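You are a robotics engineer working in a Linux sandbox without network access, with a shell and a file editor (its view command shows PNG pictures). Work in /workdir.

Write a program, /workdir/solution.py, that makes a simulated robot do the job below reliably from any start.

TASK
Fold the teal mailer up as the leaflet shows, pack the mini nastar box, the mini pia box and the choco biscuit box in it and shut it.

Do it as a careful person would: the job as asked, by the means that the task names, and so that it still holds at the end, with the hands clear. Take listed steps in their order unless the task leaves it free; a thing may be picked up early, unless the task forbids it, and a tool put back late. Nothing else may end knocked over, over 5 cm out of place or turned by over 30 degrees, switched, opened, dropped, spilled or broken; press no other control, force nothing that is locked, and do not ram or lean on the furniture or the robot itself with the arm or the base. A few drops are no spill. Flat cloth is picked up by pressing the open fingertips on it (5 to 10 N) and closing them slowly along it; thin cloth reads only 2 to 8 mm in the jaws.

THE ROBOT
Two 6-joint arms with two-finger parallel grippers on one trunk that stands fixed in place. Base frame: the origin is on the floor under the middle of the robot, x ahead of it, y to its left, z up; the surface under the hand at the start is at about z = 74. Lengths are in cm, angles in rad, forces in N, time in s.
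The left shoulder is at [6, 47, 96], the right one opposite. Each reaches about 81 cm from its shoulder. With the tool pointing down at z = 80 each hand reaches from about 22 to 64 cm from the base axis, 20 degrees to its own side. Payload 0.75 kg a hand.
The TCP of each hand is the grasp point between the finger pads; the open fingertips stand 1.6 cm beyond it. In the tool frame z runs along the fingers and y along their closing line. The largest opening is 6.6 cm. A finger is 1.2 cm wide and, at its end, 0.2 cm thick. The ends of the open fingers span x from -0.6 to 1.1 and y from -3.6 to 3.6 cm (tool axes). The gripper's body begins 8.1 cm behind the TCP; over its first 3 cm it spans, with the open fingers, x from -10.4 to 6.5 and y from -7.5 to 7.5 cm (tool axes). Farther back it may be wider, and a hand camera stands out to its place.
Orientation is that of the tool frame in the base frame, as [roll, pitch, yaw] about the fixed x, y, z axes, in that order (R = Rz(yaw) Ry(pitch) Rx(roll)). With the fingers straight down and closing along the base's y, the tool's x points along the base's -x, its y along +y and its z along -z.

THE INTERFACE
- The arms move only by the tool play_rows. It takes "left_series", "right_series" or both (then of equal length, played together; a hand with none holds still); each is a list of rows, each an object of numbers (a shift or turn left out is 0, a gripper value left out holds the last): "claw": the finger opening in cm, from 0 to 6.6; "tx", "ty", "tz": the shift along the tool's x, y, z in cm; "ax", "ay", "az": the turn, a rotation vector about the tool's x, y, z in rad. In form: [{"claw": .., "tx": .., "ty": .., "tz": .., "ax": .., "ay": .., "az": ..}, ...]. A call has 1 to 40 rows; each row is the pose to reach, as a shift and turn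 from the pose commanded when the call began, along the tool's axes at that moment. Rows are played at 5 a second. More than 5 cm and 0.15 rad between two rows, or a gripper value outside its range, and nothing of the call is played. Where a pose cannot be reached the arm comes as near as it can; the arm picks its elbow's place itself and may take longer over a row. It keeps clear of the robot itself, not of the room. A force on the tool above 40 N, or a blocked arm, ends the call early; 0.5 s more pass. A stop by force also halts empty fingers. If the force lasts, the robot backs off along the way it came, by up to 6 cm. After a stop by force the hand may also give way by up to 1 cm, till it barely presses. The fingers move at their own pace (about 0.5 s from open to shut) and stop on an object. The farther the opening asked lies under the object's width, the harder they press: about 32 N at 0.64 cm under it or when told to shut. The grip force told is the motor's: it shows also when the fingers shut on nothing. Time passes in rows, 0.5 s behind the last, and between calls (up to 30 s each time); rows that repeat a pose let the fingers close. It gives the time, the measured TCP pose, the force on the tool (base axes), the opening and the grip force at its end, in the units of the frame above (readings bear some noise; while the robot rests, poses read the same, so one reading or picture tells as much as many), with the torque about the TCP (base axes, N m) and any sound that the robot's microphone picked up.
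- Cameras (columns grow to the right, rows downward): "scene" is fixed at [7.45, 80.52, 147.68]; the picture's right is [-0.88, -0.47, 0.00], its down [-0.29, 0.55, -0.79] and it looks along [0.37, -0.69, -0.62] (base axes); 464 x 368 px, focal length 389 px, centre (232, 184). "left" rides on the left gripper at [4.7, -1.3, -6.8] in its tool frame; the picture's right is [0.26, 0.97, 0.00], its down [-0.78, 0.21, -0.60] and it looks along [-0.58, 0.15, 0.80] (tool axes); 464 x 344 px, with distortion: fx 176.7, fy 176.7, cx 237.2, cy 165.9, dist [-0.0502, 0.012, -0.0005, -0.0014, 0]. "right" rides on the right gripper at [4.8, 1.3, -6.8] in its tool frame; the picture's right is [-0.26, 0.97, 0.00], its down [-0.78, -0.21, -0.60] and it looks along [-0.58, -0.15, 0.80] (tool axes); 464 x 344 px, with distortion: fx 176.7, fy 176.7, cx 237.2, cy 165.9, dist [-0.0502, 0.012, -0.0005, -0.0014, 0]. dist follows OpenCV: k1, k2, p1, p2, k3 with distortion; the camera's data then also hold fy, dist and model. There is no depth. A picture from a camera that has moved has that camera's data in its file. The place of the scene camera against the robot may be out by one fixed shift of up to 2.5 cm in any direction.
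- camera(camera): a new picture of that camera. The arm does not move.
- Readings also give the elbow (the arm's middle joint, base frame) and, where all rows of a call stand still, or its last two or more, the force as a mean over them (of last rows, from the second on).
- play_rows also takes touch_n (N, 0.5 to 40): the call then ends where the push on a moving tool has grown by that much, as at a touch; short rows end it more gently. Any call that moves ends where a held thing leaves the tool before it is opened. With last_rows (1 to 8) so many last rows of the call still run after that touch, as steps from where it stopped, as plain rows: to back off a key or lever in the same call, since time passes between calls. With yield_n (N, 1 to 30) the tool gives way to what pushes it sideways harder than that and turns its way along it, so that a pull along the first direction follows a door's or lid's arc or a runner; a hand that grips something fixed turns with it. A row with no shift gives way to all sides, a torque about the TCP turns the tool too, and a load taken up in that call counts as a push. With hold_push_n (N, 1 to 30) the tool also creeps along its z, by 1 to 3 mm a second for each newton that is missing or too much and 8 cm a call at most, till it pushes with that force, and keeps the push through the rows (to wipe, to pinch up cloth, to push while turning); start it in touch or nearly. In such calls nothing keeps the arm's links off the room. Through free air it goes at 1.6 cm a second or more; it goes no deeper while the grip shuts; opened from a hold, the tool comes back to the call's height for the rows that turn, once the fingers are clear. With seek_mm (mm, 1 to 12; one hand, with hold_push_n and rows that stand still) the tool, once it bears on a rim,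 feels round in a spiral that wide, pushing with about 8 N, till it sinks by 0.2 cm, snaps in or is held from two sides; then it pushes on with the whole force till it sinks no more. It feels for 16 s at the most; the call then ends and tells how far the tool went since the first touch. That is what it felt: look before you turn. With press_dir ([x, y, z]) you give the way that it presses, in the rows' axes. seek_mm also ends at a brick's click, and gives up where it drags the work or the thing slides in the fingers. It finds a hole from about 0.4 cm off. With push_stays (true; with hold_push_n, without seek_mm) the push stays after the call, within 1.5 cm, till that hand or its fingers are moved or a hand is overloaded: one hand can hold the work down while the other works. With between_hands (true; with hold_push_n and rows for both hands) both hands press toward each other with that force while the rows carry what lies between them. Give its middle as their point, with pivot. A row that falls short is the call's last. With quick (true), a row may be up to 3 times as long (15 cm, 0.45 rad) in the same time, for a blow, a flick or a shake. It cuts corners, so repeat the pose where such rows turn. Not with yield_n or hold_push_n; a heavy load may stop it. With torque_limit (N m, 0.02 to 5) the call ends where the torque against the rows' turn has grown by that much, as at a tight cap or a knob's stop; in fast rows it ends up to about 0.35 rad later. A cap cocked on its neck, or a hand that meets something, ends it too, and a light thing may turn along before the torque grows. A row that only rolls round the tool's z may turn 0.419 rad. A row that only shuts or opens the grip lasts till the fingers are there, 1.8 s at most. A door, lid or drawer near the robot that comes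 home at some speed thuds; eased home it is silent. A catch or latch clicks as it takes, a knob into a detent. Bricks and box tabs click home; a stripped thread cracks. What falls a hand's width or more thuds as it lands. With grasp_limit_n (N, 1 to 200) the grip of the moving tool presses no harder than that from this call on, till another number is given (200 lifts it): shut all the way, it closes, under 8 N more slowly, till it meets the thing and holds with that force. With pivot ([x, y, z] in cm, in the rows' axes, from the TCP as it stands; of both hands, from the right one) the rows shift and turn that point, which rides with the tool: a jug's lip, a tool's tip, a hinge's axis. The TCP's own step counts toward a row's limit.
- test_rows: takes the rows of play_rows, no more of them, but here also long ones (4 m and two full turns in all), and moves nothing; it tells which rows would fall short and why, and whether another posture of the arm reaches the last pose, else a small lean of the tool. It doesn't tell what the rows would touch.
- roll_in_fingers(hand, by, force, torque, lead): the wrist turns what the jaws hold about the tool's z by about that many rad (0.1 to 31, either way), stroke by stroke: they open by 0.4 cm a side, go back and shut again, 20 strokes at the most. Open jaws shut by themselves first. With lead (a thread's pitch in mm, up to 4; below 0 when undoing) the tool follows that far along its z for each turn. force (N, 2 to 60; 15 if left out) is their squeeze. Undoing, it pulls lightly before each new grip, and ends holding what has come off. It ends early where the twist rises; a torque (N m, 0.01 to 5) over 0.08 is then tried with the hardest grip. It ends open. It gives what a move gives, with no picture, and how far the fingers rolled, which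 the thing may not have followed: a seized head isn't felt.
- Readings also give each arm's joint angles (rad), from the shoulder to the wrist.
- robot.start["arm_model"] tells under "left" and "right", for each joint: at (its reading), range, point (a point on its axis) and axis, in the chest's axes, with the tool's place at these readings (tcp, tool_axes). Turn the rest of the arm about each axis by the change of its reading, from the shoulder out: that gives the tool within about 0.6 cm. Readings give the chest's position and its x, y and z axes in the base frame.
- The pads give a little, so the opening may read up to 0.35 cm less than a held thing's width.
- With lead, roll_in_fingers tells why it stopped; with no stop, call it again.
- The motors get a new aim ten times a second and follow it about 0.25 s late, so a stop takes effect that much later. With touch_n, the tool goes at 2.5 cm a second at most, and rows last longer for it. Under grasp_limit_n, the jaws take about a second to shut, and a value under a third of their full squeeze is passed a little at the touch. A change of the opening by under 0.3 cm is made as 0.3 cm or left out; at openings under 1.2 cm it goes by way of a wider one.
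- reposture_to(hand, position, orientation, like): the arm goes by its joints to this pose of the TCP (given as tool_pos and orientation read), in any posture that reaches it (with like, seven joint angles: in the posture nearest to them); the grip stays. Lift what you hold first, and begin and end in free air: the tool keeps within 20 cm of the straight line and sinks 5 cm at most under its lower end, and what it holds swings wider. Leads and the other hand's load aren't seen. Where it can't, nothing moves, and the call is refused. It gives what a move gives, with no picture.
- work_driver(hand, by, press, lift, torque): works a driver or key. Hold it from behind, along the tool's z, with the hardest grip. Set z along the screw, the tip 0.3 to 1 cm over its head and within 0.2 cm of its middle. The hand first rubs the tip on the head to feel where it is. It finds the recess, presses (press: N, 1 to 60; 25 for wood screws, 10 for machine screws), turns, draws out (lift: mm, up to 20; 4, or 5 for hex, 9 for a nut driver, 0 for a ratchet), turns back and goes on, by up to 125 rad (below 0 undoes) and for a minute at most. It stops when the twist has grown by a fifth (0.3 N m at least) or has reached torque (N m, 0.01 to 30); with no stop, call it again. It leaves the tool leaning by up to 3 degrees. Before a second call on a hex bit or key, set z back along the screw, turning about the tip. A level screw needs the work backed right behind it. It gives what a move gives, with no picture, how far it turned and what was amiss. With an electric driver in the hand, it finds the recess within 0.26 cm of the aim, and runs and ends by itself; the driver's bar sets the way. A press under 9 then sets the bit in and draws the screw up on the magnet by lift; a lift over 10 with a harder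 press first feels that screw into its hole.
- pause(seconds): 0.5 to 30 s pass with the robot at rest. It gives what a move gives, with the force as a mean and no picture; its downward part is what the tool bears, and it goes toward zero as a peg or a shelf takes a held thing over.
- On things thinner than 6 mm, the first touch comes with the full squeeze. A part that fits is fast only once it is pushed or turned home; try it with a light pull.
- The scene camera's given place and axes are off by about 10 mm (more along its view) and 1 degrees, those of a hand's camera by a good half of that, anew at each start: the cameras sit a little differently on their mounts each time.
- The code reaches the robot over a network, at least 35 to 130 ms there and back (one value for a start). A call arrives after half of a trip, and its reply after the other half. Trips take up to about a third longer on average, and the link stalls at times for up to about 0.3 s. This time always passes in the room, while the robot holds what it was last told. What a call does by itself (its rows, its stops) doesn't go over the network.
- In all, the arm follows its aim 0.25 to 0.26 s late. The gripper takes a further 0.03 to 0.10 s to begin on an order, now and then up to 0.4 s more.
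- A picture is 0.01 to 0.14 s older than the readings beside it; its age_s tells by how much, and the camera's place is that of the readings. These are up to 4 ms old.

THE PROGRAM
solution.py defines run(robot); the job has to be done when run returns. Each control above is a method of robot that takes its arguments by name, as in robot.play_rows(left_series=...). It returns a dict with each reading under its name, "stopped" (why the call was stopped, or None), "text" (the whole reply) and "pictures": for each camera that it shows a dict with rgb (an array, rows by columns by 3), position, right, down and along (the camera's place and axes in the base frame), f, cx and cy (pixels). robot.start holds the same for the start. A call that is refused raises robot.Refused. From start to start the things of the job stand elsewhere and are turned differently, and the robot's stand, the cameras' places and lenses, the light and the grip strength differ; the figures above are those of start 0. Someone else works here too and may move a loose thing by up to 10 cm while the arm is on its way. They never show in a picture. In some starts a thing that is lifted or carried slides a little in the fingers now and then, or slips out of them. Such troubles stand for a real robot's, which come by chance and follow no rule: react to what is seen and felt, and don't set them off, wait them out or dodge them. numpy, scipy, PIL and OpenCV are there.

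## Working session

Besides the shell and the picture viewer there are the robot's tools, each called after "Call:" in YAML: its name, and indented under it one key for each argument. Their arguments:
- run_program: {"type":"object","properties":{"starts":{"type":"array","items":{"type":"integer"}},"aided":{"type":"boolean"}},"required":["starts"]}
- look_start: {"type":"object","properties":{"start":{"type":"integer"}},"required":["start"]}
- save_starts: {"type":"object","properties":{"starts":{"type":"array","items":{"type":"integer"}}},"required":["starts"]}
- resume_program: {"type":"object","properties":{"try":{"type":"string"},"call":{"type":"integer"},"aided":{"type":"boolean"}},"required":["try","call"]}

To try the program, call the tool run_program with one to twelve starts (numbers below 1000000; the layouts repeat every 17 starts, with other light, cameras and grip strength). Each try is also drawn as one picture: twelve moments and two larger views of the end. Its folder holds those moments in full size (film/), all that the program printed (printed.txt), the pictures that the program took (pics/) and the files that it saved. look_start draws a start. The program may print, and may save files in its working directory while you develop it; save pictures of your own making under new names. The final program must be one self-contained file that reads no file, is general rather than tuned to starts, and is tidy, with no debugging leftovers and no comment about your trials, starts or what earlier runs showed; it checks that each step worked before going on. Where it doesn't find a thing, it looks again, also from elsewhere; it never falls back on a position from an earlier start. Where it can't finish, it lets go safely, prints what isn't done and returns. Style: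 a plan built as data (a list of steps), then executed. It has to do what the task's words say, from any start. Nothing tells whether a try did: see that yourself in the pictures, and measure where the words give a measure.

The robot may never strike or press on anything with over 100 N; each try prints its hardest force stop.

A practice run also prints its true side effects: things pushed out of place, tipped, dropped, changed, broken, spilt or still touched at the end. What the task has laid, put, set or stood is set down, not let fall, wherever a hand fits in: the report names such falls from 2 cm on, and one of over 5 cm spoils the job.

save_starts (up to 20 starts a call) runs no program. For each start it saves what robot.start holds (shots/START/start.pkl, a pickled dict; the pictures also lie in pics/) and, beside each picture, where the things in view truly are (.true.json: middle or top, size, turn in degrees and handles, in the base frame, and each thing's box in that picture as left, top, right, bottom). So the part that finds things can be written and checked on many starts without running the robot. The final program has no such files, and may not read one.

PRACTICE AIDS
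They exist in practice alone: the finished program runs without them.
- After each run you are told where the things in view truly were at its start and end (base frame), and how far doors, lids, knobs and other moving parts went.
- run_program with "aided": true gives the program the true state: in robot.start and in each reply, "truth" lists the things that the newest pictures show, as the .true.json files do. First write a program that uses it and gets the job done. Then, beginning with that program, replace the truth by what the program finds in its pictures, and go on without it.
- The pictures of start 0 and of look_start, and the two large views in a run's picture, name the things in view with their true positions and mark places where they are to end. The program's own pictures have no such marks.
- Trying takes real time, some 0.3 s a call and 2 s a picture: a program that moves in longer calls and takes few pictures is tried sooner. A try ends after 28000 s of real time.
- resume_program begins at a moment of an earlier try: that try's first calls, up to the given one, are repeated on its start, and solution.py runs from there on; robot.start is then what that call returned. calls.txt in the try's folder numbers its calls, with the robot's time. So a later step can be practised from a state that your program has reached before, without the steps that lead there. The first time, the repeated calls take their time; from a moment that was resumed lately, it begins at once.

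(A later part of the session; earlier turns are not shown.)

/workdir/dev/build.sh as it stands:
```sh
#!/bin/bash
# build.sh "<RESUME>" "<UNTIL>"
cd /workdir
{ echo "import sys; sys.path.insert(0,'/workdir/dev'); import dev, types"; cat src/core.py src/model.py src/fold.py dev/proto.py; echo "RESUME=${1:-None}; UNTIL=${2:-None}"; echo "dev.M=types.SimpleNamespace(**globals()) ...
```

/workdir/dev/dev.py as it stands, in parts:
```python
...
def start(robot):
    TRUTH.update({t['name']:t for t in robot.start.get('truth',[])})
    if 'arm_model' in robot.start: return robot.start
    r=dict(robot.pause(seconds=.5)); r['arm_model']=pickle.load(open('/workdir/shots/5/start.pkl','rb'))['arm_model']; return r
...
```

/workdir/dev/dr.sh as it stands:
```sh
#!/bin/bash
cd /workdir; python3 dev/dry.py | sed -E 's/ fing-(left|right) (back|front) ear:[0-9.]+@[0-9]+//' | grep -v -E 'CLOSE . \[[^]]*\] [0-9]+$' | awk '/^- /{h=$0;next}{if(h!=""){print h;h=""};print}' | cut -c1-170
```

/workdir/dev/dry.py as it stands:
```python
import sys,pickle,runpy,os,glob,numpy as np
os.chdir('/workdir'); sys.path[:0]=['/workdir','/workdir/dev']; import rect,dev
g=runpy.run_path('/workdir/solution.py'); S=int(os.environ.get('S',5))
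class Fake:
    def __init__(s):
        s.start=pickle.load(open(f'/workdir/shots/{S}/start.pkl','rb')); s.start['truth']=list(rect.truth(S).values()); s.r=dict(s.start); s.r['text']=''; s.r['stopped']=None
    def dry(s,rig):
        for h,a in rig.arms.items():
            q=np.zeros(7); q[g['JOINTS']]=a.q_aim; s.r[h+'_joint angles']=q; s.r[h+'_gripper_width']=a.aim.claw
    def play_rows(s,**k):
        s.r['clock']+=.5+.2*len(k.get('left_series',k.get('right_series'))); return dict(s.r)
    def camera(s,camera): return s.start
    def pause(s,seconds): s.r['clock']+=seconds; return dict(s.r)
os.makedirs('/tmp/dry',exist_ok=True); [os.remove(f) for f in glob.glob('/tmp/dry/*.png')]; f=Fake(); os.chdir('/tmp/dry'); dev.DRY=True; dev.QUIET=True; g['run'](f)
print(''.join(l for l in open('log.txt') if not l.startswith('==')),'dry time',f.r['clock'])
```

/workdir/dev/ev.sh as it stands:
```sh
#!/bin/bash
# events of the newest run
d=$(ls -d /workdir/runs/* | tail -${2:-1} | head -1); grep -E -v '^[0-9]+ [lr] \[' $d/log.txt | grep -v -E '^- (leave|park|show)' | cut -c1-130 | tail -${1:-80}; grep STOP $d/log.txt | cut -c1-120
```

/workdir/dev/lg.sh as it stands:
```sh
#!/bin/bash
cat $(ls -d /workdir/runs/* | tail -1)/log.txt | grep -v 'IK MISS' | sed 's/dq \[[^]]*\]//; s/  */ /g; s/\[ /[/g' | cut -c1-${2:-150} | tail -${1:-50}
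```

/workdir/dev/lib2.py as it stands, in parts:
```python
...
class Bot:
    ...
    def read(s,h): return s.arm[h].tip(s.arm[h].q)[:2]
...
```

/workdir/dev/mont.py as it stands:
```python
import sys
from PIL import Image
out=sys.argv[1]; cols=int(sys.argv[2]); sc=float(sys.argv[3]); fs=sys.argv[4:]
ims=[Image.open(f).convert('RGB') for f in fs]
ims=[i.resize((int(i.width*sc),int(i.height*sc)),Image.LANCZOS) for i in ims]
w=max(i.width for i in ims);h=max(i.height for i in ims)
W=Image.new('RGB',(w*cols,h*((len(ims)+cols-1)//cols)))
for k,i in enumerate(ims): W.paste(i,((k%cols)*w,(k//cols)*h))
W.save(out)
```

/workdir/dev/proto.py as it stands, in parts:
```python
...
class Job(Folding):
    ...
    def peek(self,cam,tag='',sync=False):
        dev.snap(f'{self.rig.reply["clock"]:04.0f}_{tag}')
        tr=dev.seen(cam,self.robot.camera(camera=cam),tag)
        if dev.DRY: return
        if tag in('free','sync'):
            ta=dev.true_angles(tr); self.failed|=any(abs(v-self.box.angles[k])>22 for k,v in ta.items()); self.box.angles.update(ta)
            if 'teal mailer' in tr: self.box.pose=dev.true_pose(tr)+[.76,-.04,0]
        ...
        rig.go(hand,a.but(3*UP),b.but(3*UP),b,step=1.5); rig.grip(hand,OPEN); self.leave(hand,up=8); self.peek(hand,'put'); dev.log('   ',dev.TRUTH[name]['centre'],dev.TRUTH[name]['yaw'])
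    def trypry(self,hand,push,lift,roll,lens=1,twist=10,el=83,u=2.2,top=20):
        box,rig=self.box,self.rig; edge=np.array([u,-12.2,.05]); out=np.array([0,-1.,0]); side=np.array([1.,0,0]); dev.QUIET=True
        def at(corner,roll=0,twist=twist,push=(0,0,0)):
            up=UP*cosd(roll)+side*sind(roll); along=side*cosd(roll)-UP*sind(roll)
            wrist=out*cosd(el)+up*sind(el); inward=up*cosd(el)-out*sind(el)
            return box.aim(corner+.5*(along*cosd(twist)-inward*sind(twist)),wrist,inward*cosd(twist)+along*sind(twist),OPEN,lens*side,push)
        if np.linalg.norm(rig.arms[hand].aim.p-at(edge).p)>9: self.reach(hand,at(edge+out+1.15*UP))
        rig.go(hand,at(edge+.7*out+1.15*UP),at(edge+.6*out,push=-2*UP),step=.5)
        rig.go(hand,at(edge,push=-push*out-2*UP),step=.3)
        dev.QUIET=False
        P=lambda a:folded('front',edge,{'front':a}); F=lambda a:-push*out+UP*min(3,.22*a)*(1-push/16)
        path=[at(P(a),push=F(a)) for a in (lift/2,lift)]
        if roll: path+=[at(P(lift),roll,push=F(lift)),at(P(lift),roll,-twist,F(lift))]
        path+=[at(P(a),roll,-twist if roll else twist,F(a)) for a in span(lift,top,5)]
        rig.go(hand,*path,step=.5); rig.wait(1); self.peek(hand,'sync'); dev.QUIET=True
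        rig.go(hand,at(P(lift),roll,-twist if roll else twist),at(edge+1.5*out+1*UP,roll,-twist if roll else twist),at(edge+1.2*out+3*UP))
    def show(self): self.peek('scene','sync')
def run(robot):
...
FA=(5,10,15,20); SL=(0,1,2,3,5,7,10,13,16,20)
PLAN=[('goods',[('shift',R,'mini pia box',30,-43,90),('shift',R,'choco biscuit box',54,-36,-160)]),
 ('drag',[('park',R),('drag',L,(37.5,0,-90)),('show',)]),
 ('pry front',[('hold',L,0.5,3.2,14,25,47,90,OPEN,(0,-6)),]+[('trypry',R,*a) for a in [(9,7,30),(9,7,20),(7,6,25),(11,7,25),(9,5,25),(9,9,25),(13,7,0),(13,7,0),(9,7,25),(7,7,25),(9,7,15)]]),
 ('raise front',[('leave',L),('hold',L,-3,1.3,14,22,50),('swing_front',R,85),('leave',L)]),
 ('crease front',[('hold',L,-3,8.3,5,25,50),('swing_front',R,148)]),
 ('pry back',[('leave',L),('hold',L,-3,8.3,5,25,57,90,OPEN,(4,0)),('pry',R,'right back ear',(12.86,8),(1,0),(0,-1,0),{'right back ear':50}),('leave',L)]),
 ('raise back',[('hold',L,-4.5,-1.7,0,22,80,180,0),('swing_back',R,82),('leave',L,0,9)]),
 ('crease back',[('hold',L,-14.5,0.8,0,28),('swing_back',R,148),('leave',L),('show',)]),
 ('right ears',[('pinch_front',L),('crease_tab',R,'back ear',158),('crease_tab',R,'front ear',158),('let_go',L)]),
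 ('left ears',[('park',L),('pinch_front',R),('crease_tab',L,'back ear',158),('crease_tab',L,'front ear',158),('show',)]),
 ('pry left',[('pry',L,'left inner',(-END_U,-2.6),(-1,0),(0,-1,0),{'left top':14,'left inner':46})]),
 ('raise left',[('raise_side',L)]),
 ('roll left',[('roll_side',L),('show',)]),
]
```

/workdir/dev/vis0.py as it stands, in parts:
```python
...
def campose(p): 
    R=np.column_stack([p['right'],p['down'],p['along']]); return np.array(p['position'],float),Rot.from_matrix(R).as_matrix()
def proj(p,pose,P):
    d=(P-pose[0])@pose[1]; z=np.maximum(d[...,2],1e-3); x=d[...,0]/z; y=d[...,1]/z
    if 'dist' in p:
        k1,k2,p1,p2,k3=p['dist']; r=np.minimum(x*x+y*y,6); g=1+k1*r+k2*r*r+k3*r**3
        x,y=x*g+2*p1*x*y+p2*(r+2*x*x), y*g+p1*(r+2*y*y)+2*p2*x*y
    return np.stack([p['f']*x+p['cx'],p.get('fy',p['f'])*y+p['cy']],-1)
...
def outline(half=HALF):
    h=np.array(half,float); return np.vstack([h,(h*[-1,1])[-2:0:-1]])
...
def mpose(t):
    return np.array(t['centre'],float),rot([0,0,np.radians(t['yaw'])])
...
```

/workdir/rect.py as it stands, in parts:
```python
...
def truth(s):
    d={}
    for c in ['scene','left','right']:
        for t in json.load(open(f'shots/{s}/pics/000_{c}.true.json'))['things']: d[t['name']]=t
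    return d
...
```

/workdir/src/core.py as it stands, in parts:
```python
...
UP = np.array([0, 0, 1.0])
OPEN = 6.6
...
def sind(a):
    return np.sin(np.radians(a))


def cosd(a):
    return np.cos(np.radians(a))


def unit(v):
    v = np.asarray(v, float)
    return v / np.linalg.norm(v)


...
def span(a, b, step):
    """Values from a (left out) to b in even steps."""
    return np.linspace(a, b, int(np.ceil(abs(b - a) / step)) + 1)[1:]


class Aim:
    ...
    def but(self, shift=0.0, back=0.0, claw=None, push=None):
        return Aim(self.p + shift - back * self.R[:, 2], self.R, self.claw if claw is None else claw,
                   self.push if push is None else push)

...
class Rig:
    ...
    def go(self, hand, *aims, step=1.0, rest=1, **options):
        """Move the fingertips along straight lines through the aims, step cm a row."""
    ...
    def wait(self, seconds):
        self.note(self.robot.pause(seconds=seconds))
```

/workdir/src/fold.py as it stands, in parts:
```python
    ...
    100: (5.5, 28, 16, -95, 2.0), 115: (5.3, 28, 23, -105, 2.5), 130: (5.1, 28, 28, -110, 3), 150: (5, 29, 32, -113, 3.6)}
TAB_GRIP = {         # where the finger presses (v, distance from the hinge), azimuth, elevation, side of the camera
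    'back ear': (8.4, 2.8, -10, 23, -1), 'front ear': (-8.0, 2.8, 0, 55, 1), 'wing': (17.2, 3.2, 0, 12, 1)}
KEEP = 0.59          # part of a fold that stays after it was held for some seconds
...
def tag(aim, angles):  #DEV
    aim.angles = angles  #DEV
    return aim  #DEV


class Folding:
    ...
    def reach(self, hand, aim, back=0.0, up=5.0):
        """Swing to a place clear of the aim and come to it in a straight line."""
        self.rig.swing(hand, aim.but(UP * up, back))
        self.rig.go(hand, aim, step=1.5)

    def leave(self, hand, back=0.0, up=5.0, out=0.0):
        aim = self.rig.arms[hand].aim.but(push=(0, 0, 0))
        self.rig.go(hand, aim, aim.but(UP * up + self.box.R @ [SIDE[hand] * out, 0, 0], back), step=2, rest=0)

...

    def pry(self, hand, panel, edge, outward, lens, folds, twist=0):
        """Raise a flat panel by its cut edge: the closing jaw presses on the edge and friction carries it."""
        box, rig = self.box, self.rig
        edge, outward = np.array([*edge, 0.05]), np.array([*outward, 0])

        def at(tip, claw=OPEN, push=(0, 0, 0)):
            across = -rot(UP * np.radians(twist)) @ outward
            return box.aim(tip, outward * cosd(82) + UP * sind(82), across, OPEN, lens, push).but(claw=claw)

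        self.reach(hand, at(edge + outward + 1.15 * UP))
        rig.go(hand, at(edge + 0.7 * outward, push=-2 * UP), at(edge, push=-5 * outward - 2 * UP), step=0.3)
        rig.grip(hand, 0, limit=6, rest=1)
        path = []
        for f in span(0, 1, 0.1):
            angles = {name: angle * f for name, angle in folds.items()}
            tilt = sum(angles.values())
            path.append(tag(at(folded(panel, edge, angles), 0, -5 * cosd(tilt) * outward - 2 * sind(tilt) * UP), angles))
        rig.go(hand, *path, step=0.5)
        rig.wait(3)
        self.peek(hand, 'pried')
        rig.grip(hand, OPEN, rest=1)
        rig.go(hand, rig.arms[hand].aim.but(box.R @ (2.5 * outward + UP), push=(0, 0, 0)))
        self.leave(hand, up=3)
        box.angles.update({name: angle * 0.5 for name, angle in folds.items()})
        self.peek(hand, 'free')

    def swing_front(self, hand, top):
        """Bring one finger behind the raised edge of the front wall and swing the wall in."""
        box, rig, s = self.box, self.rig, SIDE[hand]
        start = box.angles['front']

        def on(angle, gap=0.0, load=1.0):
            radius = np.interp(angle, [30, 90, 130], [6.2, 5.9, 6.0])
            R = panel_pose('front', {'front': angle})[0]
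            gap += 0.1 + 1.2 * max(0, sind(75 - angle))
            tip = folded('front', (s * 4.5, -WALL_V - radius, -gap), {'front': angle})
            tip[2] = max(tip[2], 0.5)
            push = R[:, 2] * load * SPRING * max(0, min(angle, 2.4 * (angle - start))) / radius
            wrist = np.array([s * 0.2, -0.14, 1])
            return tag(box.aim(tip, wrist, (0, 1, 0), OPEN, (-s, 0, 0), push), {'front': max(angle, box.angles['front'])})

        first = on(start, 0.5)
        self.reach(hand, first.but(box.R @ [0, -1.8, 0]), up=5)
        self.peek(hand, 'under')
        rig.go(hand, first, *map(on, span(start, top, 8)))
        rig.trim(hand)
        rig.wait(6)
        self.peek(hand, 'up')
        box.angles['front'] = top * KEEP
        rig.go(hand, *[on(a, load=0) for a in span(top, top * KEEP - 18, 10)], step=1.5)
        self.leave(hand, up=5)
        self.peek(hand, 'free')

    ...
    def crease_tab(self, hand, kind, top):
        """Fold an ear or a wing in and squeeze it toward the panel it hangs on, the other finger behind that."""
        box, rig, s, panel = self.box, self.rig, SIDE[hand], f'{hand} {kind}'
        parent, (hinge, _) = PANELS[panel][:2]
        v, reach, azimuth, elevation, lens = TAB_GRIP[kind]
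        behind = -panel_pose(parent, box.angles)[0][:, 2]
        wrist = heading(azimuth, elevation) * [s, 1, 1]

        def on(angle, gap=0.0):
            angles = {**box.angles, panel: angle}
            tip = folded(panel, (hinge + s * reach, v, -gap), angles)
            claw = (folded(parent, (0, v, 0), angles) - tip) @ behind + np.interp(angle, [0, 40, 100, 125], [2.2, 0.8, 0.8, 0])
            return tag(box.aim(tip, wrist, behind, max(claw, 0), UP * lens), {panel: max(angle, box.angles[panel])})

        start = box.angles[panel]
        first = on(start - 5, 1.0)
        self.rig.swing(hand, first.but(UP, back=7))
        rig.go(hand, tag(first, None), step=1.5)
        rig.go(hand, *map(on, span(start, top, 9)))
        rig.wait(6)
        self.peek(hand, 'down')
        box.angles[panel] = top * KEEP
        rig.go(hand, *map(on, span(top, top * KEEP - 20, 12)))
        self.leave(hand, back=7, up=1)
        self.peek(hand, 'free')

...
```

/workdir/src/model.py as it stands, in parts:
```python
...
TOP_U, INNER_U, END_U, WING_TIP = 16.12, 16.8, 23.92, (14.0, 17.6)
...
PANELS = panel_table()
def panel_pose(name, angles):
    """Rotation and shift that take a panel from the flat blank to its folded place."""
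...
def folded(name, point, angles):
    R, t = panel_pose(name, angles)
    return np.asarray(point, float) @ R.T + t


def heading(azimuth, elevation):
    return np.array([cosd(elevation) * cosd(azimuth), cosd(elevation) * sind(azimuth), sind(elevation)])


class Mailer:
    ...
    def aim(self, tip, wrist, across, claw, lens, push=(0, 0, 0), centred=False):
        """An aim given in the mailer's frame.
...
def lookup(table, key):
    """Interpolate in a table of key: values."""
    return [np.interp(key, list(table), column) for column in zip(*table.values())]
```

```bash
cd /workdir && dev/lg.sh 70 260 | tail -n +6 | tr '\n' ' ' | sed 's/- trypry right/\n/g' | cut -c1-330
```

```text
 9 7 30 82 r [2.3 -8.5 2.9] e 0.16 0.20 -0.31 F 0 -11 -7 w 6.61   see r sync front=18 [37.1 0. -87.8]  
 9 7 20 94 r [2.3 -8.5 3.0] e -0.06 0.67 0.03 F -1 -8 -6 w 6.61   see r sync front=28 [37.1 -0. -87.7]  
 7 6 25 106 r [2.3 -8.5 3.0] e 0.38 1.23 -0.04 F -1 -3 -8 w 6.61   see r sync front=34 [37.1 -0. -87.7]  
 11 7 25 119 r [2.3 -8.5 3.0] e 0.51 2.33 0.35 F -1 -5 -6 w 6.61   see r sync front=44 [37.1 -0. -87.7]  
 9 5 25 131 r [2.3 -8.5 3.0] e 0.68 2.16 0.00 F -1 -3 -7 w 6.61   see r sync front=42 [37.1 -0. -87.7]  
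 9 9 25 143 r [2.3 -8.5 3.0] e 0.71 2.17 0.02 F -2 -1 -5 w 6.61   see r sync front=43 [37.1 -0. -87.7]  
 13 7 0 155 r [3.3 -8.7 2.9] e 0.87 2.54 0.07 F -3 -4 -6 w 6.61   see r sync front=48 [37.1 -0. -87.7]  
 13 7 0 166 r [3.3 -8.7 2.9] e 0.73 2.63 0.22 F -3 -5 -5 w 6.61   see r sync front=48 [37.1 -0. -87.6]  
 9 7 25 178 r [2.3 -8.5 3.0] e 0.85 2.32 0.16 F -0 -2 -6 w 6.59   see r sync front=44 [37.1 -0. -87.6]  
 7 7 25 190 r [2.3 -8.5 3.0] e 0.60 1.83 0.10 F 0 -2 -7 w 6.59   see r sync front=40 [37.1 -0. -87.4]  
 9 7 15 202 r [2.2 -8.5 3.0] e 0.87 2.18 -0.00 F -2 -1 -7 w 6.61   see r sync front=44 [37.1 -0.1 -87.4]  == end at 206.5 
```

```bash
cd /workdir && python3 - <<'E'
s=open('src/fold.py').read()
i=s.index("    def pry("); j=s.index("    def swing_front")
s=s[:i]+'''    def pry(self, hand, panel, edge, outward, side, lens, folds, effort):
        """Raise a flat panel by its cut edge.

        One corner of a fingertip presses on the edge and lifts it a little by friction. The finger then rolls
        toward side, so that its other corner gets under the card, and carries the panel up."""
        box, rig = self.box, self.rig
        edge, outward, side = np.array([*edge, 0.05]), np.array([*outward, 0]), np.array([*side, 0])
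        top = sum(folds.values())

        def at(corner, roll=0, twist=10, depth=0.0, push=(0, 0, 0)):
            up, along = UP * cosd(roll) + side * sind(roll), side * cosd(roll) - UP * sind(roll)
            wrist, inward = outward * cosd(83) + up * sind(83), up * cosd(83) - outward * sind(83)
            tip = corner + 0.5 * (along * cosd(twist) - inward * sind(twist)) - depth * unit(up + 0.27 * outward)
            return box.aim(tip, wrist, inward * cosd(twist) + along * sind(twist), OPEN, lens * side, push)

        def on(angle, roll=26, twist=-10):
            angles = {name: fold * angle / top for name, fold in folds.items()}
            press, lift, depth = lookup({0: (9, 0, 0), 14: (9, 0.45, 0), 25: (5, 0.6, 0.3), 45: (0, 1, 0.8)}, angle)
            normal = panel_pose(panel, angles)[0][:, 2]
            return tag(at(folded(panel, edge, angles), roll, twist, depth, effort * lift * normal - press * outward), angles)

        hook = np.degrees(0.9 / (edge - [*PANELS[panel][1], 0]).dot(outward))
        self.reach(hand, at(edge + outward + 1.15 * UP))
        rig.go(hand, at(edge + 0.6 * outward, push=-2 * UP), at(edge, push=-9 * outward - 2 * UP), step=0.3)
        rig.go(hand, on(hook, 0, 10), on(hook, twist=10), on(hook), *map(on, span(hook, top, 6)), step=0.6)
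        rig.wait(5)
        self.peek(hand, 'pried')
        box.angles.update({name: KEEP * fold for name, fold in folds.items()})
        free = [on(angle).but(box.R @ outward, push=(0, 0, 0)) for angle in span(top, KEEP * top - 8, 12)]
        rig.go(hand, *free, step=1.5)
        self.leave(hand, up=5)
        self.peek(hand, 'free')

'''+s[j:]
open('src/fold.py','w').write(s)
s=open('dev/proto.py').read()
i=s.index("    def trypry"); j=s.index("    def show(self)"); s=s[:i]+s[j:]
i=s.index("FA=(5"); s=s[:i]+'''PLAN=[('goods',[('shift',R,'mini pia box',30,-43,90),('shift',R,'choco biscuit box',54,-36,-160)]),
 ('drag',[('park',R),('drag',L,(37.5,0,-90)),('show',)]),
 ('pry front',[('hold',L,0.5,2.5,14,25,47,90,OPEN,(0,-5)),('pry',R,'front',(2.2,-12.2),(0,-1),(1,0),1,{'front':88},3.8),('leave',L)]),
 ('crease front',[('hold',L,-3,8.3,5,25,52),('swing_front',R,148)]),
 ('pry back',[('leave',L),('hold',L,-3,8.3,5,25,52,90,OPEN,(5,0)),('pry',R,'right back ear',(12.86,7.5),(1,0),(0,1),-1,{'right back ear':48},2.5),('leave',L)]),
 ('raise back',[('hold',L,-4.5,-1.7,0,22,80,180,0),('swing_back',R,82),('leave',L,0,9)]),
 ('crease back',[('hold',L,-14.5,0.8,0,28),('swing_back',R,148),('leave',L),('show',)]),
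 ('right ears',[('pinch_front',L),('crease_tab',R,'back ear',158),('crease_tab',R,'front ear',158),('let_go',L)]),
 ('left ears',[('park',L),('pinch_front',R),('crease_tab',L,'back ear',158),('crease_tab',L,'front ear',158),('show',)]),
 ('pry left',[('pry',L,'left inner',(-END_U,-2.6),(-1,0),(0,1),-1,{'left top':14,'left inner':46},2.2)]),
 ('raise left',[('raise_side',L)]),
 ('roll left',[('roll_side',L),('show',)]),
]
'''
open('dev/proto.py','w').write(s)
E
dev/build.sh "('021_start5','pry front')" "None" && dev/dr.sh
```

```text
- hold left 0.5 2.5 14 25 47 90 6.6 (0, -5)
   CLOSE l [0.5 2.5 0.6] 16 body-left outer:1.0@2
- pry right front (2.2, -12.2) (0, -1) (1, 0) 1 {'front': 88} 3.8
   CLOSE r [ 2.  -1.7  7.1] 40 j5:0.9@6
- leave left
   CLOSE l [0.5 2.5 5.6] 12 body-left outer:1.0@0
- pry right right back ear (12.86, 7.5) (1, 0) (0, 1) -1 {'right back ear': 48} 2.5
TROUBLE the right hand cannot reach [47. -9. 75.]
 dry time 79.30000000000001
```

```bash
cd /workdir && for o in "(0,-1),1" "(0,-1),-1" "(0,1),1"; do echo "== $o"; dev/build.sh "('021_start5','pry front')" "None"; sed -i "s/,0),(0,1),-1,{/,0),$o,{/" solution.py;  dev/dr.sh | grep -A4 -E 'pry (right right|left)' | grep -v -E '^(--|- )' ; done
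```

```text
== (0,-1),1
   CLOSE l [-16.9  -2.4   6.1] 30 other-front:0.6@0
   CLOSE l [-17.3  -3.    3.5] 11 other-front:0.6@4
   CLOSE l [-13.1  -3.9   7. ] 11 other-front:0.6@0 fing-left inner:0.8@10
== (0,-1),-1
   CLOSE r [8.  7.7 3. ] 19 body-right front ear:0.3@8 body-front:0.1@10
   CLOSE r [10.3  7.5  1.8] 5 body-front:0.6@4 body-right front ear:0.8@4
   CLOSE r [10.3  7.5  6.8] 4 body-front:0.6@0 body-right front ear:0.8@0
   CLOSE l [-16.9  -2.4   6.1] 30 other-front:0.6@0 j5:1.0@4 stand:-0.6@6
   CLOSE l [-17.3  -3.    3.5] 11 other-front:0.6@4
   CLOSE l [-13.1  -3.9   7. ] 11 other-front:0.6@0 fing-left inner:0.8@10
== (0,1),1
TROUBLE the right hand cannot reach [47. -9. 75.]
 dry time 85.00000000000001
```

```bash
cd /workdir && sed -i "s/,0),(0,1),-1,{/,0),(0,-1),1,{/; s/(12.86,7.5)/(12.86,8.6)/; s/(-END_U,-2.6)/(-END_U,-0.5)/" dev/proto.py; dev/build.sh "('021_start5','pry front')" "None"; dev/dr.sh | tail -32; python3 - <<'E'
import sys; sys.path.insert(0,'/workdir'); import rect
for k,v in rect.truth(5).items():
    if 'inner' in k or 'tab' in k: print(k,v)
E
```

```text
   CLOSE r [9.7 4.2 3.8] 9 other-front:0.6@0 body-right wing:0.7@0 j6:0.9@8
   CLOSE r [16.1  3.1  7.5] 5 j6:0.9@0
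- crease_tab right front ear 158
   CLOSE r [ 6.  -4.5  3.3] 19 other-front:0.6@0
   CLOSE r [ 9.5 -4.2  3.3] 9 other-front:0.6@0
- let_go left
   CLOSE l [-3.5 -5.1  5.1] 7 fing-front:0.9@0
- pinch_front right
   CLOSE r [ 3.5 -5.1  5.1] 4 fing-front:0.9@0
   CLOSE r [ 3.5 -5.1  5.1] 7 fing-front:0.9@0
- crease_tab left back ear 158
   CLOSE l [-11.2   6.9   3.6] 6 body-left inner:1.0@4
   CLOSE l [-6.   4.5  3.7] 20 other-front:0.6@0 body-left wing:0.5@18 fing-back:0.7@18 fing-left wing:1.0@18
   CLOSE l [-9.7  4.2  3.8] 9 other-front:0.6@0 fing-back:1.0@0 body-left wing:0.7@0
- crease_tab left front ear 158
   CLOSE l [-6.  -4.5  3.3] 19 other-front:0.6@0
   CLOSE l [-9.5 -4.2  3.3] 9 other-front:0.6@0
- pry left left inner (-23.92, -0.5) (-1, 0) (0, -1) 1 {'left top': 14, 'left inner': 46} 2.2
   CLOSE l [-16.9  -0.3   6.1] 30 other-front:0.6@0 j5:1.0@10
- raise_side left
   CLOSE l [-17.3  -3.    3.5] 11 other-front:0.6@4
   CLOSE l [-13.1  -3.9   7. ] 11 other-front:0.6@0 fing-left inner:0.8@10
   CLOSE l [-7.6 -5.3  8.2] 10 other-front:0.6@0 fing-left inner:0.8@4
   CLOSE l [-17.6  -5.3   6.4] 8 fing-left inner:0.7@0
- roll_side left
   CLOSE l [-6.  -1.   8.8] 17 fing-left inner:0.7@12 other-front:0.6@16
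   CLOSE l [-6.2 -1.   4.6] 7 other-front:0.6@0
   CLOSE l [-7.9 -1.   3. ] 7 other-front:0.6@0
   CLOSE l [-8.5 -1.   2.9] 2 other-front:0.6@0
   CLOSE l [-8.5 -1.   2.9] 4 body-left inner:0.1@0
- show
 dry time 351.2000000000001
teal mailer left inner wall {'name': 'teal mailer left inner wall', 'centre': [32.0, 26.0, 74.1], 'handles': [[31.5, 28.8, 74.1]], 'moves': 'turns', 'axis': [0.99, 0.14, 0.0], 'pivot': [32.5, 22.4, 74.1], 'now': 0.0, 'shut_open': [90.0, 0.0], 'box': [464, -17, 480, 9]}
teal mailer right inner wall {'name': 'teal mailer right inner wall', 'centre': [37.8, -14.4, 74.1], 'handles': [[38.2, -17.2, 74.1]], 'moves': 'turns', 'axis': [-0.99, -0.14, 0.0], 'pivot': [37.2, -10.8, 74.1], 'now': 0.0, 'shut_open': [90.0, 0.0], 'box': [195, 60, 253, 125]}
```

```bash
cd /workdir && cat > dev/ortho.py <<'E'
import sys,pickle,numpy as np,cv2
sys.path[:0]=['/workdir','/workdir/dev']; import vis0,rect
best=[]
for s in range(17):
    st=pickle.load(open(f'/workdir/shots/{s}/start.pkl','rb')); t=rect.truth(s)['teal mailer']; M=vis0.mpose(t); M=(np.array([*M[0][:2],74.]),M[1])
    for c in ('left','right'):
        p=st['pictures'][c]
        for sg in (-1,1):
            P=np.array([sg*20,0,0.])@M[1].T+M[0]; q=vis0.proj(p,vis0.campose(p),P)
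            if 120<q[0]<340 and 40<q[1]<170: best.append((np.linalg.norm(P-p['position']),s,c,sg))
best.sort(); ims=[]
for d,s,c,sg in best[:3]:
    st=pickle.load(open(f'/workdir/shots/{s}/start.pkl','rb')); t=rect.truth(s)['teal mailer']; M=vis0.mpose(t); M=(np.array([*M[0][:2],74.]),M[1]); p=st['pictures'][c]
    pose,_,_=vis0.fit(p,M,vis0.outline())
    U,V=np.meshgrid(sg*np.arange(6,26,.04),np.arange(-7,7,.04)); q=vis0.proj(p,pose,np.stack([U,V,U*0+.3],-1)@M[1].T+M[0]).astype(np.float32)
    ims.append(cv2.remap(p['rgb'],q[...,0],q[...,1],cv2.INTER_CUBIC))
cv2.imwrite('/workdir/m.png',np.hstack(ims[:2])[...,::-1]); print(best[:3])
E
python3 dev/ortho.py
```

```text
[(np.float64(28.09615719499534), 1, 'left', -1), (np.float64(28.91019494602538), 13, 'left', -1), (np.float64(31.033022202588644), 1, 'right', 1)]
```

View /workdir/m.png

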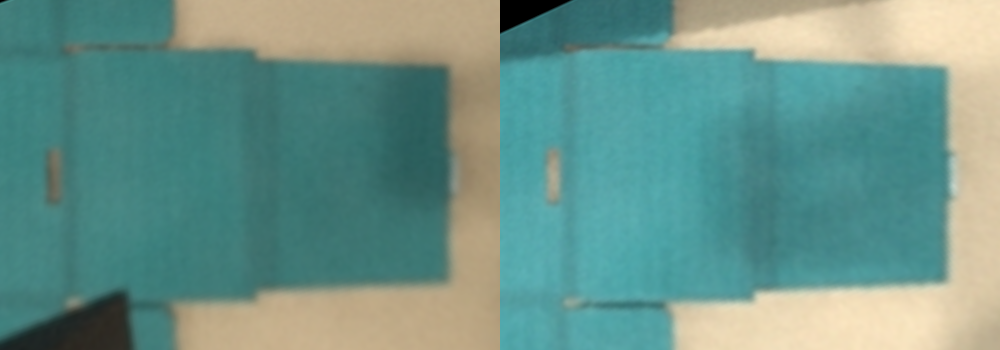

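```bash
cd /workdir && sed -i "s/(-END_U,-0.5)/(-END_U,-2)/" dev/proto.py; dev/build.sh "('021_start5','pry front')" "None"; echo ok
```

```text
ok
```

Call:
resume_program:
  try: "021_start5"
  call: 32
  aided: true

```text
start 5: the program ran to its end; ended at 323 s after 104 calls; force stops 0; side effects: none; picture: runs/027_start5/film.png
truly, at the start (base frame, cm): teal mailer middle [34.9, 5.8, 74.1], turned -82.0 degrees; mini nastar box middle [22.4, 25.3, 74.8], turned 104.0 degrees; teal mailer inside top [35.2, 5.9, 74.3], turned -82.0 degrees; mini pia box middle [34.4, -26.7, 74.8], turned 109.0 degrees; choco biscuit box middle [61.8, -10.9, 74.8], turned -160.0 degrees; teal mailer left back ear middle [41.6, 17.5, 74.1], turned to 0.0 degrees (shut 90.0, open 0.0); teal mailer left outer wall middle [33.1, 18.2, 74.1], turned to -0.0 degrees (shut 90.0, open 0.0); teal mailer left wall top middle [32.5, 22.1, 74.1], turned to 0.0 degrees (shut 90.0, open 0.0); teal mailer back wall middle [43.3, 7.0, 74.1], turned to -0.0 degrees (shut 90.0, open 0.0); teal mailer left inner wall middle [32.0, 26.0, 74.1], turned to 0.0 degrees (shut 90.0, open 0.0); teal mailer left lid wing middle [50.0, 18.4, 74.1], turned to 0.0 degrees (shut 90.0, open 0.0); teal mailer left front ear middle [25.0, 15.1, 74.1], turned to -0.0 degrees (shut 90.0, open 0.0); teal mailer right wall top middle [37.2, -10.5, 74.1], turned to 0.0 degrees (shut 90.0, open 0.0); teal mailer right inner wall middle [37.8, -14.4, 74.1], turned to 0.0 degrees (shut 90.0, open 0.0); teal mailer right outer wall middle [36.6, -6.6, 74.1], turned to -0.0 degrees (shut 90.0, open 0.0); teal mailer right front ear middle [28.1, -5.9, 74.1], turned to -0.0 degrees (shut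 90.0, open 0.0)
truly, at the end (base frame, cm): teal mailer middle [36.4, -0.6, 74.1], turned -89.0 degrees; mini nastar box middle [22.4, 25.3, 74.8], turned 104.0 degrees; teal mailer inside top [36.8, -0.6, 74.3], turned -89.0 degrees; mini pia box middle [28.9, -42.5, 74.8], turned 90.0 degrees; choco biscuit box middle [53.1, -35.9, 74.8], turned -160.0 degrees; teal mailer front wall middle [31.3, -0.7, 77.8], turned to 86.9 degrees (shut 90.0, open 0.0); teal mailer left front ear middle [30.8, 9.9, 77.6], turned to -12.4 degrees (shut 90.0, open 0.0); teal mailer right front ear middle [33.5, -8.9, 77.8], turned to 95.2 degrees (shut 90.0, open 0.0); teal mailer lid middle [42.9, -0.5, 86.1], turned to -0.9 degrees (shut 90.0, open 0.0); teal mailer right wall top middle [36.6, -17.1, 74.2], turned to 0.6 degrees (shut 90.0, open 0.0); teal mailer right outer wall middle [36.5, -13.1, 74.2], turned to 0.3 degrees (shut 90.0, open 0.0); teal mailer left lid wing middle [42.9, 9.8, 86.0], turned to -1.4 degrees (shut 90.0, open 0.0); teal mailer right lid wing middle [43.0, -10.9, 86.0], turned to 0.0 degrees (shut 90.0, open 0.0); teal mailer right inner wall middle [36.6, -21.0, 74.3], turned to 0.0 degrees (shut 90.0, open 0.0); teal mailer right back ear middle [41.6, -11.2, 77.7], turned to 7.0 degrees (shut 90.0, open 0.0); teal mailer back wall middle [41.8, -0.6, 77.8], turned to 82.7 degrees (shut 90.0, open 0.0)
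truly, parts that move: teal mailer left back ear turns from 90 (shut) to 0 (open) degrees: 0 at the start, -17.4 to 0 on the way, -5.4 at the end; teal mailer left outer wall turns from 90 (shut) to 0 (open) degrees: -0 at the start, -0.1 to 1.2 on the way, 0.4 at the end; teal mailer left wall top turns from 90 (shut) to 0 (open) degrees: 0 at the start, 0 to 0.8 on the way, 0.8 at the end; teal mailer back wall turns from 90 (shut) to 0 (open) degrees: -0 at the start, -0 to 139.6 on the way, 82.7 at the end; teal mailer left inner wall turns from 90 (shut) to 0 (open) degrees: 0 at the start, 0 to 0 on the way, -0 at the end; teal mailer left lid wing turns from 90 (shut) to 0 (open) degrees: 0 at the start, -1.4 to 0 on the way, -1.4 at the end; teal mailer left front ear turns from 90 (shut) to 0 (open) degrees: -0 at the start, -26.7 to -0 on the way, -12.4 at the end; teal mailer right wall top turns from 90 (shut) to 0 (open) degrees: 0 at the start, 0 to 0.7 on the way, 0.6 at the end
```

```bash
cd /workdir && dev/ev.sh
```

```text
== pry front at 61.1
- hold left 0.5 2.5 14 25 47 90 6.6 (0, -5)
- pry right front (2.2, -12.2) (0, -1) (1, 0) 1 {'front': 88} 3.8
  see r pried front=91 [ 37.    0.1 -87.8] 
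  see r free front=51 [ 37.    0.1 -87.8] 
== crease front at 97.2
- hold left -3 8.3 5 25 52
- swing_front right 148
  see r under front=51 [ 37.2  -0.1 -87.9] 
  see r up front=146 lfe=-27 rfe=-27 [ 37.2  -0.1 -87.9] 
  see r free front=87 lfe=-12 rfe=-12 [ 37.2  -0.1 -87.9] 
== pry back at 130.6
- hold left -3 8.3 5 25 52 90 6.6 (5, 0)
- pry right right back ear (12.86, 8.6) (1, 0) (0, -1) 1 {'right back ear': 48} 2.5
  see r pried rbe=37 rfe=-12 [ 37.4  -0.3 -87.1] 
  see r free front=86 rbe=19 rfe=-12 [ 37.4  -0.3 -87.1] 
== raise back at 165.1
- hold left -4.5 -1.7 0 22 80 180 0
- swing_back right 82
  see r under back=2 front=86 lfe=-12 rbe=35 [ 37.4  -0.3 -86.6] 
  see r up back=84 front=86 lfe=-12 rbe=14 rfe=-12 [ 37.3  -0.3 -86.9] 
  see r free back=42 front=86 lfe=-12 rbe=19 [ 37.3  -0.3 -87. ] 
== crease back at 216.3
- hold left -14.5 0.8 0 28
- swing_back right 148
  see r under back=41 lfe=-12 lid=-1 rbe=19 [ 37.5  -0.4 -87. ] 
  see r mid back=105 lbe=-1 lfe=-12 rbe=-10 rfe=-12 [ 37.3  -0.5 -87.3] 
  see r up lbe=-17 lfe=-12 rbe=-18 rfe=-12 [ 37.1  -0.5 -88.1] 
  see r free lbe=-5 lfe=-12 rbe=-3 [ 37.1  -0.5 -88.1] 
  see s sync lbe=-5 lfe=-12 rbe=-3 [ 37.1  -0.5 -88.1] 
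== right ears at 267.4
- pinch_front left
- crease_tab right back ear 158
  see r down back=96 front=90 lbe=-5 lfe=-12 rbe=26 [ 36.6  -0.5 -88.9] 
  see r free back=84 front=91 lbe=-5 lfe=-12 rbe=7 rfe=-12 [ 36.   -0.8 -92.8] 
- crease_tab right front ear 158
  see r down back=83 front=90 lbe=-5 lfe=-12 rbe=7 rfe=162 [ 36.4  -0.6 -89.8] 
  see r free back=83 front=90 lbe=-5 lfe=-12 rbe=7 rfe=95 [ 36.4  -0.6 -89.9] 
- let_go left
== end at 323.4
```

```bash
cd /workdir && sed -n '/== right ears/,$p' runs/027_start5/log.txt | cut -c1-120; ls runs/027_start5/pics/*.png | tail -5; python3 dev/mont.py m.png 3 0.8 $(ls runs/027_start5/pics/*.png | tail -5) runs/027_start5/film/11*; tail -32 runs/027_start5/calls.txt | tr '\n' ';'
```

```text
== right ears at 267.4
- pinch_front left
269 l [-3.5 -5.2 11.1] e -0.07 -0.21 -0.42 F -0 1 -5 w 3.98 
271 l [-3.5 -5.2 5.1] e 0.04 0.03 -0.35 F 1 2 2 w 3.98 
272 l [-3.5 -5.2 5.1] e -0.08 -0.02 -0.49 F 0 0 4 w 0.2 
274 l [-3.5 -5.2 5.1] e -0.06 -0.06 -0.47 F 2 2 16 w 0.18 
- crease_tab right back ear 158
276 r [17.5 5.9 7.3] e -0.33 0.03 -0.09 F -1 6 -6 w 0.83 
278 r [11.2 7.0 3.6] e -0.05 0.19 -0.01 F 3 -5 4 w 0.81 
283 r [6.0 4.5 3.7] e 1.61 1.78 -0.00 F 10 -3 6 w 1.31 
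  see r down back=96 front=90 lbe=-5 lfe=-12 rbe=26 [ 36.6  -0.5 -88.9] 
292 r [9.7 4.2 3.8] e 0.05 0.42 0.16 F -3 7 -4 w 3.71 
294 r [16.1 3.1 7.5] e -0.38 0.10 0.07 F -2 6 -6 w 3.74 
  see r free back=84 front=91 lbe=-5 lfe=-12 rbe=7 rfe=-12 [ 36.   -0.8 -92.8] 
- crease_tab right front ear 158
301 r [14.8 -7.0 10.0] e -0.03 0.02 0.13 F -4 5 -3 w 0.49 
303 r [10.8 -7.0 3.3] e -0.01 0.02 0.11 F 4 -3 4 w 0.49 
308 r [5.9 -4.3 3.2] e 0.21 0.46 -0.12 F 8 -4 1 w 1.37 
  see r down back=83 front=90 lbe=-5 lfe=-12 rbe=7 rfe=162 [ 36.4  -0.6 -89.8] 
317 r [9.4 -4.0 3.2] e -0.11 -0.04 0.06 F -6 5 -5 w 3.49 
319 r [13.4 -4.0 9.9] e -0.04 0.03 0.18 F -5 5 -4 w 3.49 
  see r free back=83 front=90 lbe=-5 lfe=-12 rbe=7 rfe=95 [ 36.4  -0.6 -89.9] 
- let_go left
321 l [-3.4 -4.6 5.1] e -0.04 -0.26 -0.50 F 3 1 1 w 0.18 
322 l [-3.4 -4.6 5.1] e -0.02 -0.26 -0.49 F 3 2 1 w 3.98 
323 l [-3.4 -4.6 11.1] e 0.08 -0.32 -0.17 F -0 -1 -4 w 3.98 
== end at 323.4
runs/027_start5/pics/145_scene.png
runs/027_start5/pics/155_right.png
runs/027_start5/pics/158_right.png
runs/027_start5/pics/164_right.png
runs/027_start5/pics/168_right.png
105 251.1 s play_rows;106 252.1 s play_rows;107 258.7 s pause;108 258.8 s camera;109 262.4 s play_rows;110 264.1 s play_rows;111 264.1 s camera;112 267.4 s play_rows;113 267.4 s camera;114 269.2 s play_rows;115 270.8 s play_rows;116 272.4 s play_rows;117 274.4 s play_rows;118 276.4 s play_rows;119 278.2 s play_rows;120 282.8 s play_rows;121 289.4 s pause;122 289.5 s camera;123 291.9 s play_rows;124 293.6 s play_rows;125 293.6 s camera;126 301.3 s play_rows;127 303.3 s play_rows;128 307.9 s play_rows;129 314.5 s pause;130 314.6 s camera;131 317.0 s play_rows;132 318.6 s play_rows;133 318.7 s camera;134 320.7 s play_rows;135 321.9 s play_rows;136 323.4 s play_rows;
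```

View /workdir/m.png

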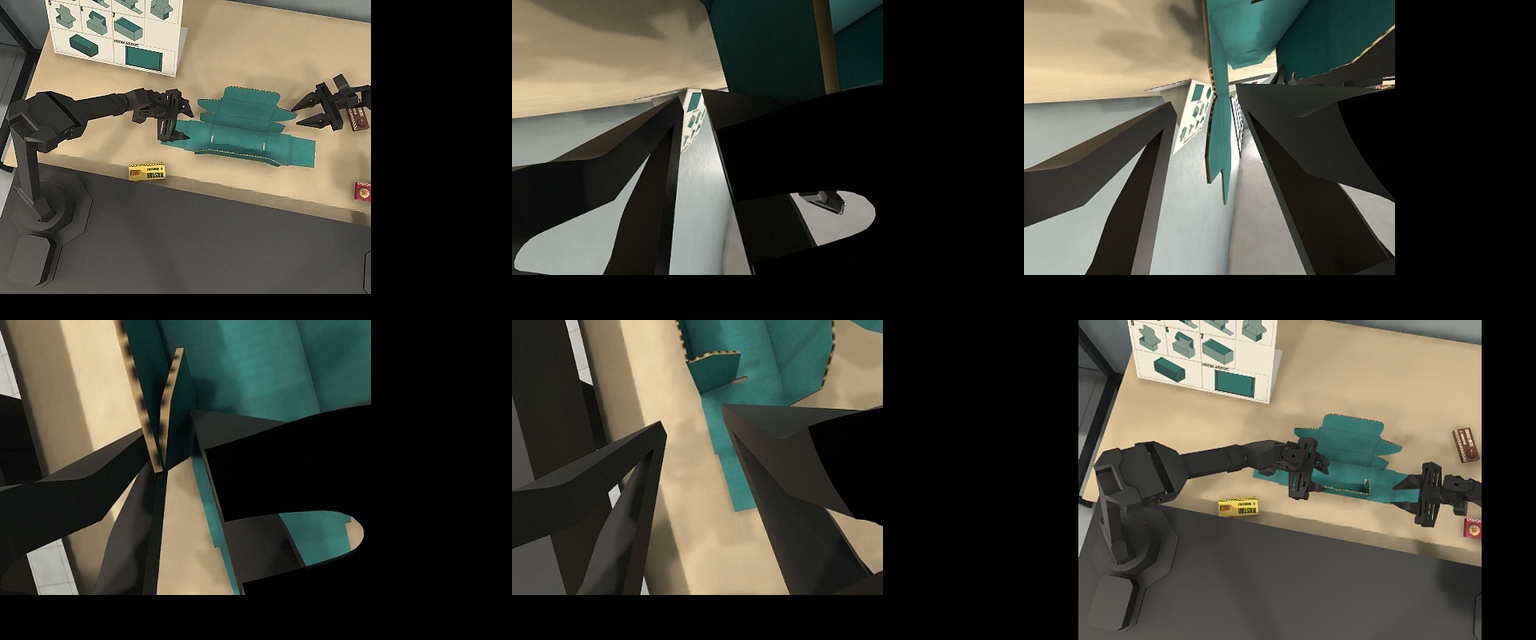

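```bash
cd /workdir && python3 - <<'E'
s=open('src/fold.py').read()
i=s.index("TAB_GRIP = {"); j=s.index("KEEP =")
s=s[:i]+'''TAB_GRIP = {         # side of the camera; angle of the tab: the finger's v and distance from the hinge, azimuth, elevation
    'back ear': (-1, {70: (6.5, 3.5, -8, 36), 125: (8.0, 2.8, -14, 25)}),
    'front ear': (1, {70: (-8.0, 3.2, 0, 55), 125: (-8.0, 2.8, 0, 55)}),
    'wing': (1, {70: (17.2, 3.8, 0, 12), 125: (17.2, 3.2, 0, 12)})}
'''+s[j:]
i=s.index("        v, reach, azimuth, elevation, lens = TAB_GRIP"); j=s.index("        start = box.angles[panel]")
s=s[:i]+'''        lens, grips = TAB_GRIP[kind]
        behind = -panel_pose(parent, box.angles)[0][:, 2]

        def on(angle, gap=0.0, load=1.0):
            v, reach, azimuth, elevation = lookup(grips, angle)
            slack, force = lookup({start - 5: (2.2, 0), start + 25: (0.8, 3.5), 100: (0.8, 3.5), 125: (0, 0)}, angle)
            angles = {**box.angles, panel: angle}
            tip = folded(panel, (hinge + s * reach, v, -gap), angles)
            claw = (folded(parent, (0, v, 0), angles) - tip) @ behind + slack
            push = load * force * panel_pose(panel, angles)[0][:, 2]
            return tag(box.aim(tip, heading(azimuth, elevation) * [s, 1, 1], behind, max(claw, 0), UP * lens, push), {panel: max(angle, box.angles[panel])})

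'''+s[j:]
s=s.replace("rig.go(hand, *map(on, span(top, top * KEEP - 20, 12)))","rig.go(hand, *[on(angle, load=0) for angle in span(top, top * KEEP - 20, 12)])")
s=s.replace("        start = box.angles[panel]\n        first = on(start - 5, 1.0)","        start = min(box.angles[panel], 70)\n        first = on(start - 5, 1.0)")
open('src/fold.py','w').write(s)
s=open('dev/proto.py').read()
s=s.replace("('right ears',[('pinch_front',L)","('right ears',[('pinch_front',L),('peek',L,'sync')")
open('dev/proto.py','w').write(s)
E
dev/build.sh "('027_start5','right ears')" "'left ears'" && dev/dr.sh | sed -E 's/ other-front:0.6@[0-9]+//'| grep -v -E '\] [0-9]+$'
```

```text
- pinch_front left
   CLOSE l [-3.5 -5.2  5.1] 4 fing-front:0.9@0
   CLOSE l [-3.5 -5.2  5.1] 7 fing-front:0.9@0
- crease_tab right back ear 158
   CLOSE r [6.1 4.5 3.3] 20 other-front:0.5@0 j6:0.7@14 fing-back:0.9@18
   CLOSE r [9.9 3.8 2.1] 9 j6:0.7@2 other-front:0.5@0
- crease_tab right front ear 158
   CLOSE r [ 6.  -4.6  3.3] 21 other-front:0.5@0 fing-front:1.0@20
   CLOSE r [ 9.6 -4.1  3.4] 9 fing-front:1.0@0 other-front:0.5@0
- let_go left
   CLOSE l [-3.5 -5.2  5.1] 7 fing-front:0.9@0
- pinch_front right
   CLOSE r [ 3.5 -5.2  5.1] 4 fing-front:0.9@0
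   CLOSE r [ 3.5 -5.2  5.1] 7 fing-front:0.9@0
- crease_tab left back ear 158
   CLOSE l [-6.1  4.5  3.3] 21 j6:1.0@16 fing-back:0.9@20
   CLOSE l [-9.9  3.8  2.1] 9 j6:0.9@2
- crease_tab left front ear 158
   CLOSE l [-6.  -4.6  3.3] 21 fing-front:1.0@20
   CLOSE l [-9.6 -4.1  3.4] 9 fing-front:1.0@0
- show
 dry time 105.8
```

```bash
cd /workdir && dev/build.sh "('027_start5','right ears')" "None"; echo ok
```

```text
ok
```

Call:
resume_program:
  try: "027_start5"
  call: 113
  aided: true

```text
start 5: the program ran to its end; ended at 323 s after 24 calls; force stops 0; side effects: none; picture: runs/028_start5/film.png
truly, at the start (base frame, cm): teal mailer middle [34.9, 5.8, 74.1], turned -82.0 degrees; mini nastar box middle [22.4, 25.3, 74.8], turned 104.0 degrees; teal mailer inside top [35.2, 5.9, 74.3], turned -82.0 degrees; mini pia box middle [34.4, -26.7, 74.8], turned 109.0 degrees; choco biscuit box middle [61.8, -10.9, 74.8], turned -160.0 degrees; teal mailer left back ear middle [41.6, 17.5, 74.1], turned to 0.0 degrees (shut 90.0, open 0.0); teal mailer left outer wall middle [33.1, 18.2, 74.1], turned to -0.0 degrees (shut 90.0, open 0.0); teal mailer left wall top middle [32.5, 22.1, 74.1], turned to 0.0 degrees (shut 90.0, open 0.0); teal mailer back wall middle [43.3, 7.0, 74.1], turned to -0.0 degrees (shut 90.0, open 0.0); teal mailer left inner wall middle [32.0, 26.0, 74.1], turned to 0.0 degrees (shut 90.0, open 0.0); teal mailer left lid wing middle [50.0, 18.4, 74.1], turned to 0.0 degrees (shut 90.0, open 0.0); teal mailer left front ear middle [25.0, 15.1, 74.1], turned to -0.0 degrees (shut 90.0, open 0.0); teal mailer right wall top middle [37.2, -10.5, 74.1], turned to 0.0 degrees (shut 90.0, open 0.0); teal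 mailer right inner wall middle [37.8, -14.4, 74.1], turned to 0.0 degrees (shut 90.0, open 0.0); teal mailer right outer wall middle [36.6, -6.6, 74.1], turned to -0.0 degrees (shut 90.0, open 0.0); teal mailer right front ear middle [28.1, -5.9, 74.1], turned to -0.0 degrees (shut 90.0, open 0.0)
truly, at the end (base frame, cm): teal mailer middle [36.9, -0.4, 74.1], turned -88.0 degrees; mini nastar box middle [22.4, 25.3, 74.8], turned 104.0 degrees; teal mailer inside top [37.3, -0.3, 74.3], turned -88.0 degrees; mini pia box middle [28.9, -42.5, 74.8], turned 90.0 degrees; choco biscuit box middle [53.1, -35.9, 74.8], turned -160.0 degrees; teal mailer front wall middle [31.8, -0.5, 77.8], turned to 86.9 degrees (shut 90.0, open 0.0); teal mailer right front ear middle [34.2, -8.8, 77.8], turned to 93.6 degrees (shut 90.0, open 0.0); teal mailer left front ear middle [31.0, 10.1, 77.6], turned to -12.4 degrees (shut 90.0, open 0.0); teal mailer right back ear middle [40.8, -9.5, 78.0], turned to 67.9 degrees (shut 90.0, open 0.0); teal mailer right lid wing middle [44.6, -10.5, 85.8], turned to 0.0 degrees (shut 90.0, open 0.0); teal mailer right wall top middle [37.4, -16.8, 74.2], turned to -0.0 degrees (shut 90.0, open 0.0); teal mailer right outer wall middle [37.3, -12.8, 74.2], turned to 0.0 degrees (shut 90.0, open 0.0); teal mailer right inner wall middle [37.5, -20.7, 74.2], turned to -0.0 degrees (shut 90.0, open 0.0); teal mailer lid middle [44.3, -0.1, 85.9], turned to -0.6 degrees (shut 90.0, open 0.0); teal mailer left lid wing middle [43.9, 10.2, 85.8], turned to 0.0 degrees (shut 90.0, open 0.0); teal mailer back wall middle [42.5, -0.2, 77.7], turned to 78.3 degrees (shut 90.0, open 0.0)
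truly, parts that move: teal mailer left back ear turns from 90 (shut) to 0 (open) degrees: 0 at the start, -17.4 to 0 on the way, -5.4 at the end; teal mailer left outer wall turns from 90 (shut) to 0 (open) degrees: -0 at the start, -0.1 to 0.3 on the way, 0.2 at the end; teal mailer left wall top turns from 90 (shut) to 0 (open) degrees: 0 at the start, 0 to 0.8 on the way, 0.8 at the end; teal mailer back wall turns from 90 (shut) to 0 (open) degrees: -0 at the start, -0 to 139.6 on the way, 78.3 at the end; teal mailer left inner wall turns from 90 (shut) to 0 (open) degrees: 0 at the start, 0 to 0 on the way, -0 at the end; teal mailer left lid wing turns from 90 (shut) to 0 (open) degrees: 0 at the start, 0 to 0 on the way, 0 at the end; teal mailer left front ear turns from 90 (shut) to 0 (open) degrees: -0 at the start, -26.7 to -0 on the way, -12.4 at the end; teal mailer right wall top turns from 90 (shut) to 0 (open) degrees: 0 at the start, 0 to 0 on the way, -0 at the end
```

```bash
cd /workdir && dev/ev.sh
```

```text
== right ears at 267.4
- pinch_front left
- peek left sync
  see l sync back=83 front=89 lbe=-5 lfe=-12 rbe=-3 [ 36.8  -0.6 -89. ] 
- crease_tab right back ear 158
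  see r down back=78 front=89 lbe=-5 lfe=-12 rbe=117 rfe=-12 [ 37.1  -0.1 -85.6] 
  see r free back=79 front=89 lbe=-5 lfe=-12 rbe=68 rfe=-12 [ 37.1  -0.1 -85.6] 
- crease_tab right front ear 158
  see r down back=79 front=90 lbe=-5 lfe=-12 rbe=68 rfe=159 [ 37.2  -0.1 -85.6] 
  see r free back=79 front=90 lbe=-5 lfe=-12 rbe=68 rfe=94 [ 37.2  -0.1 -85.7] 
- let_go left
== end at 323.4
```

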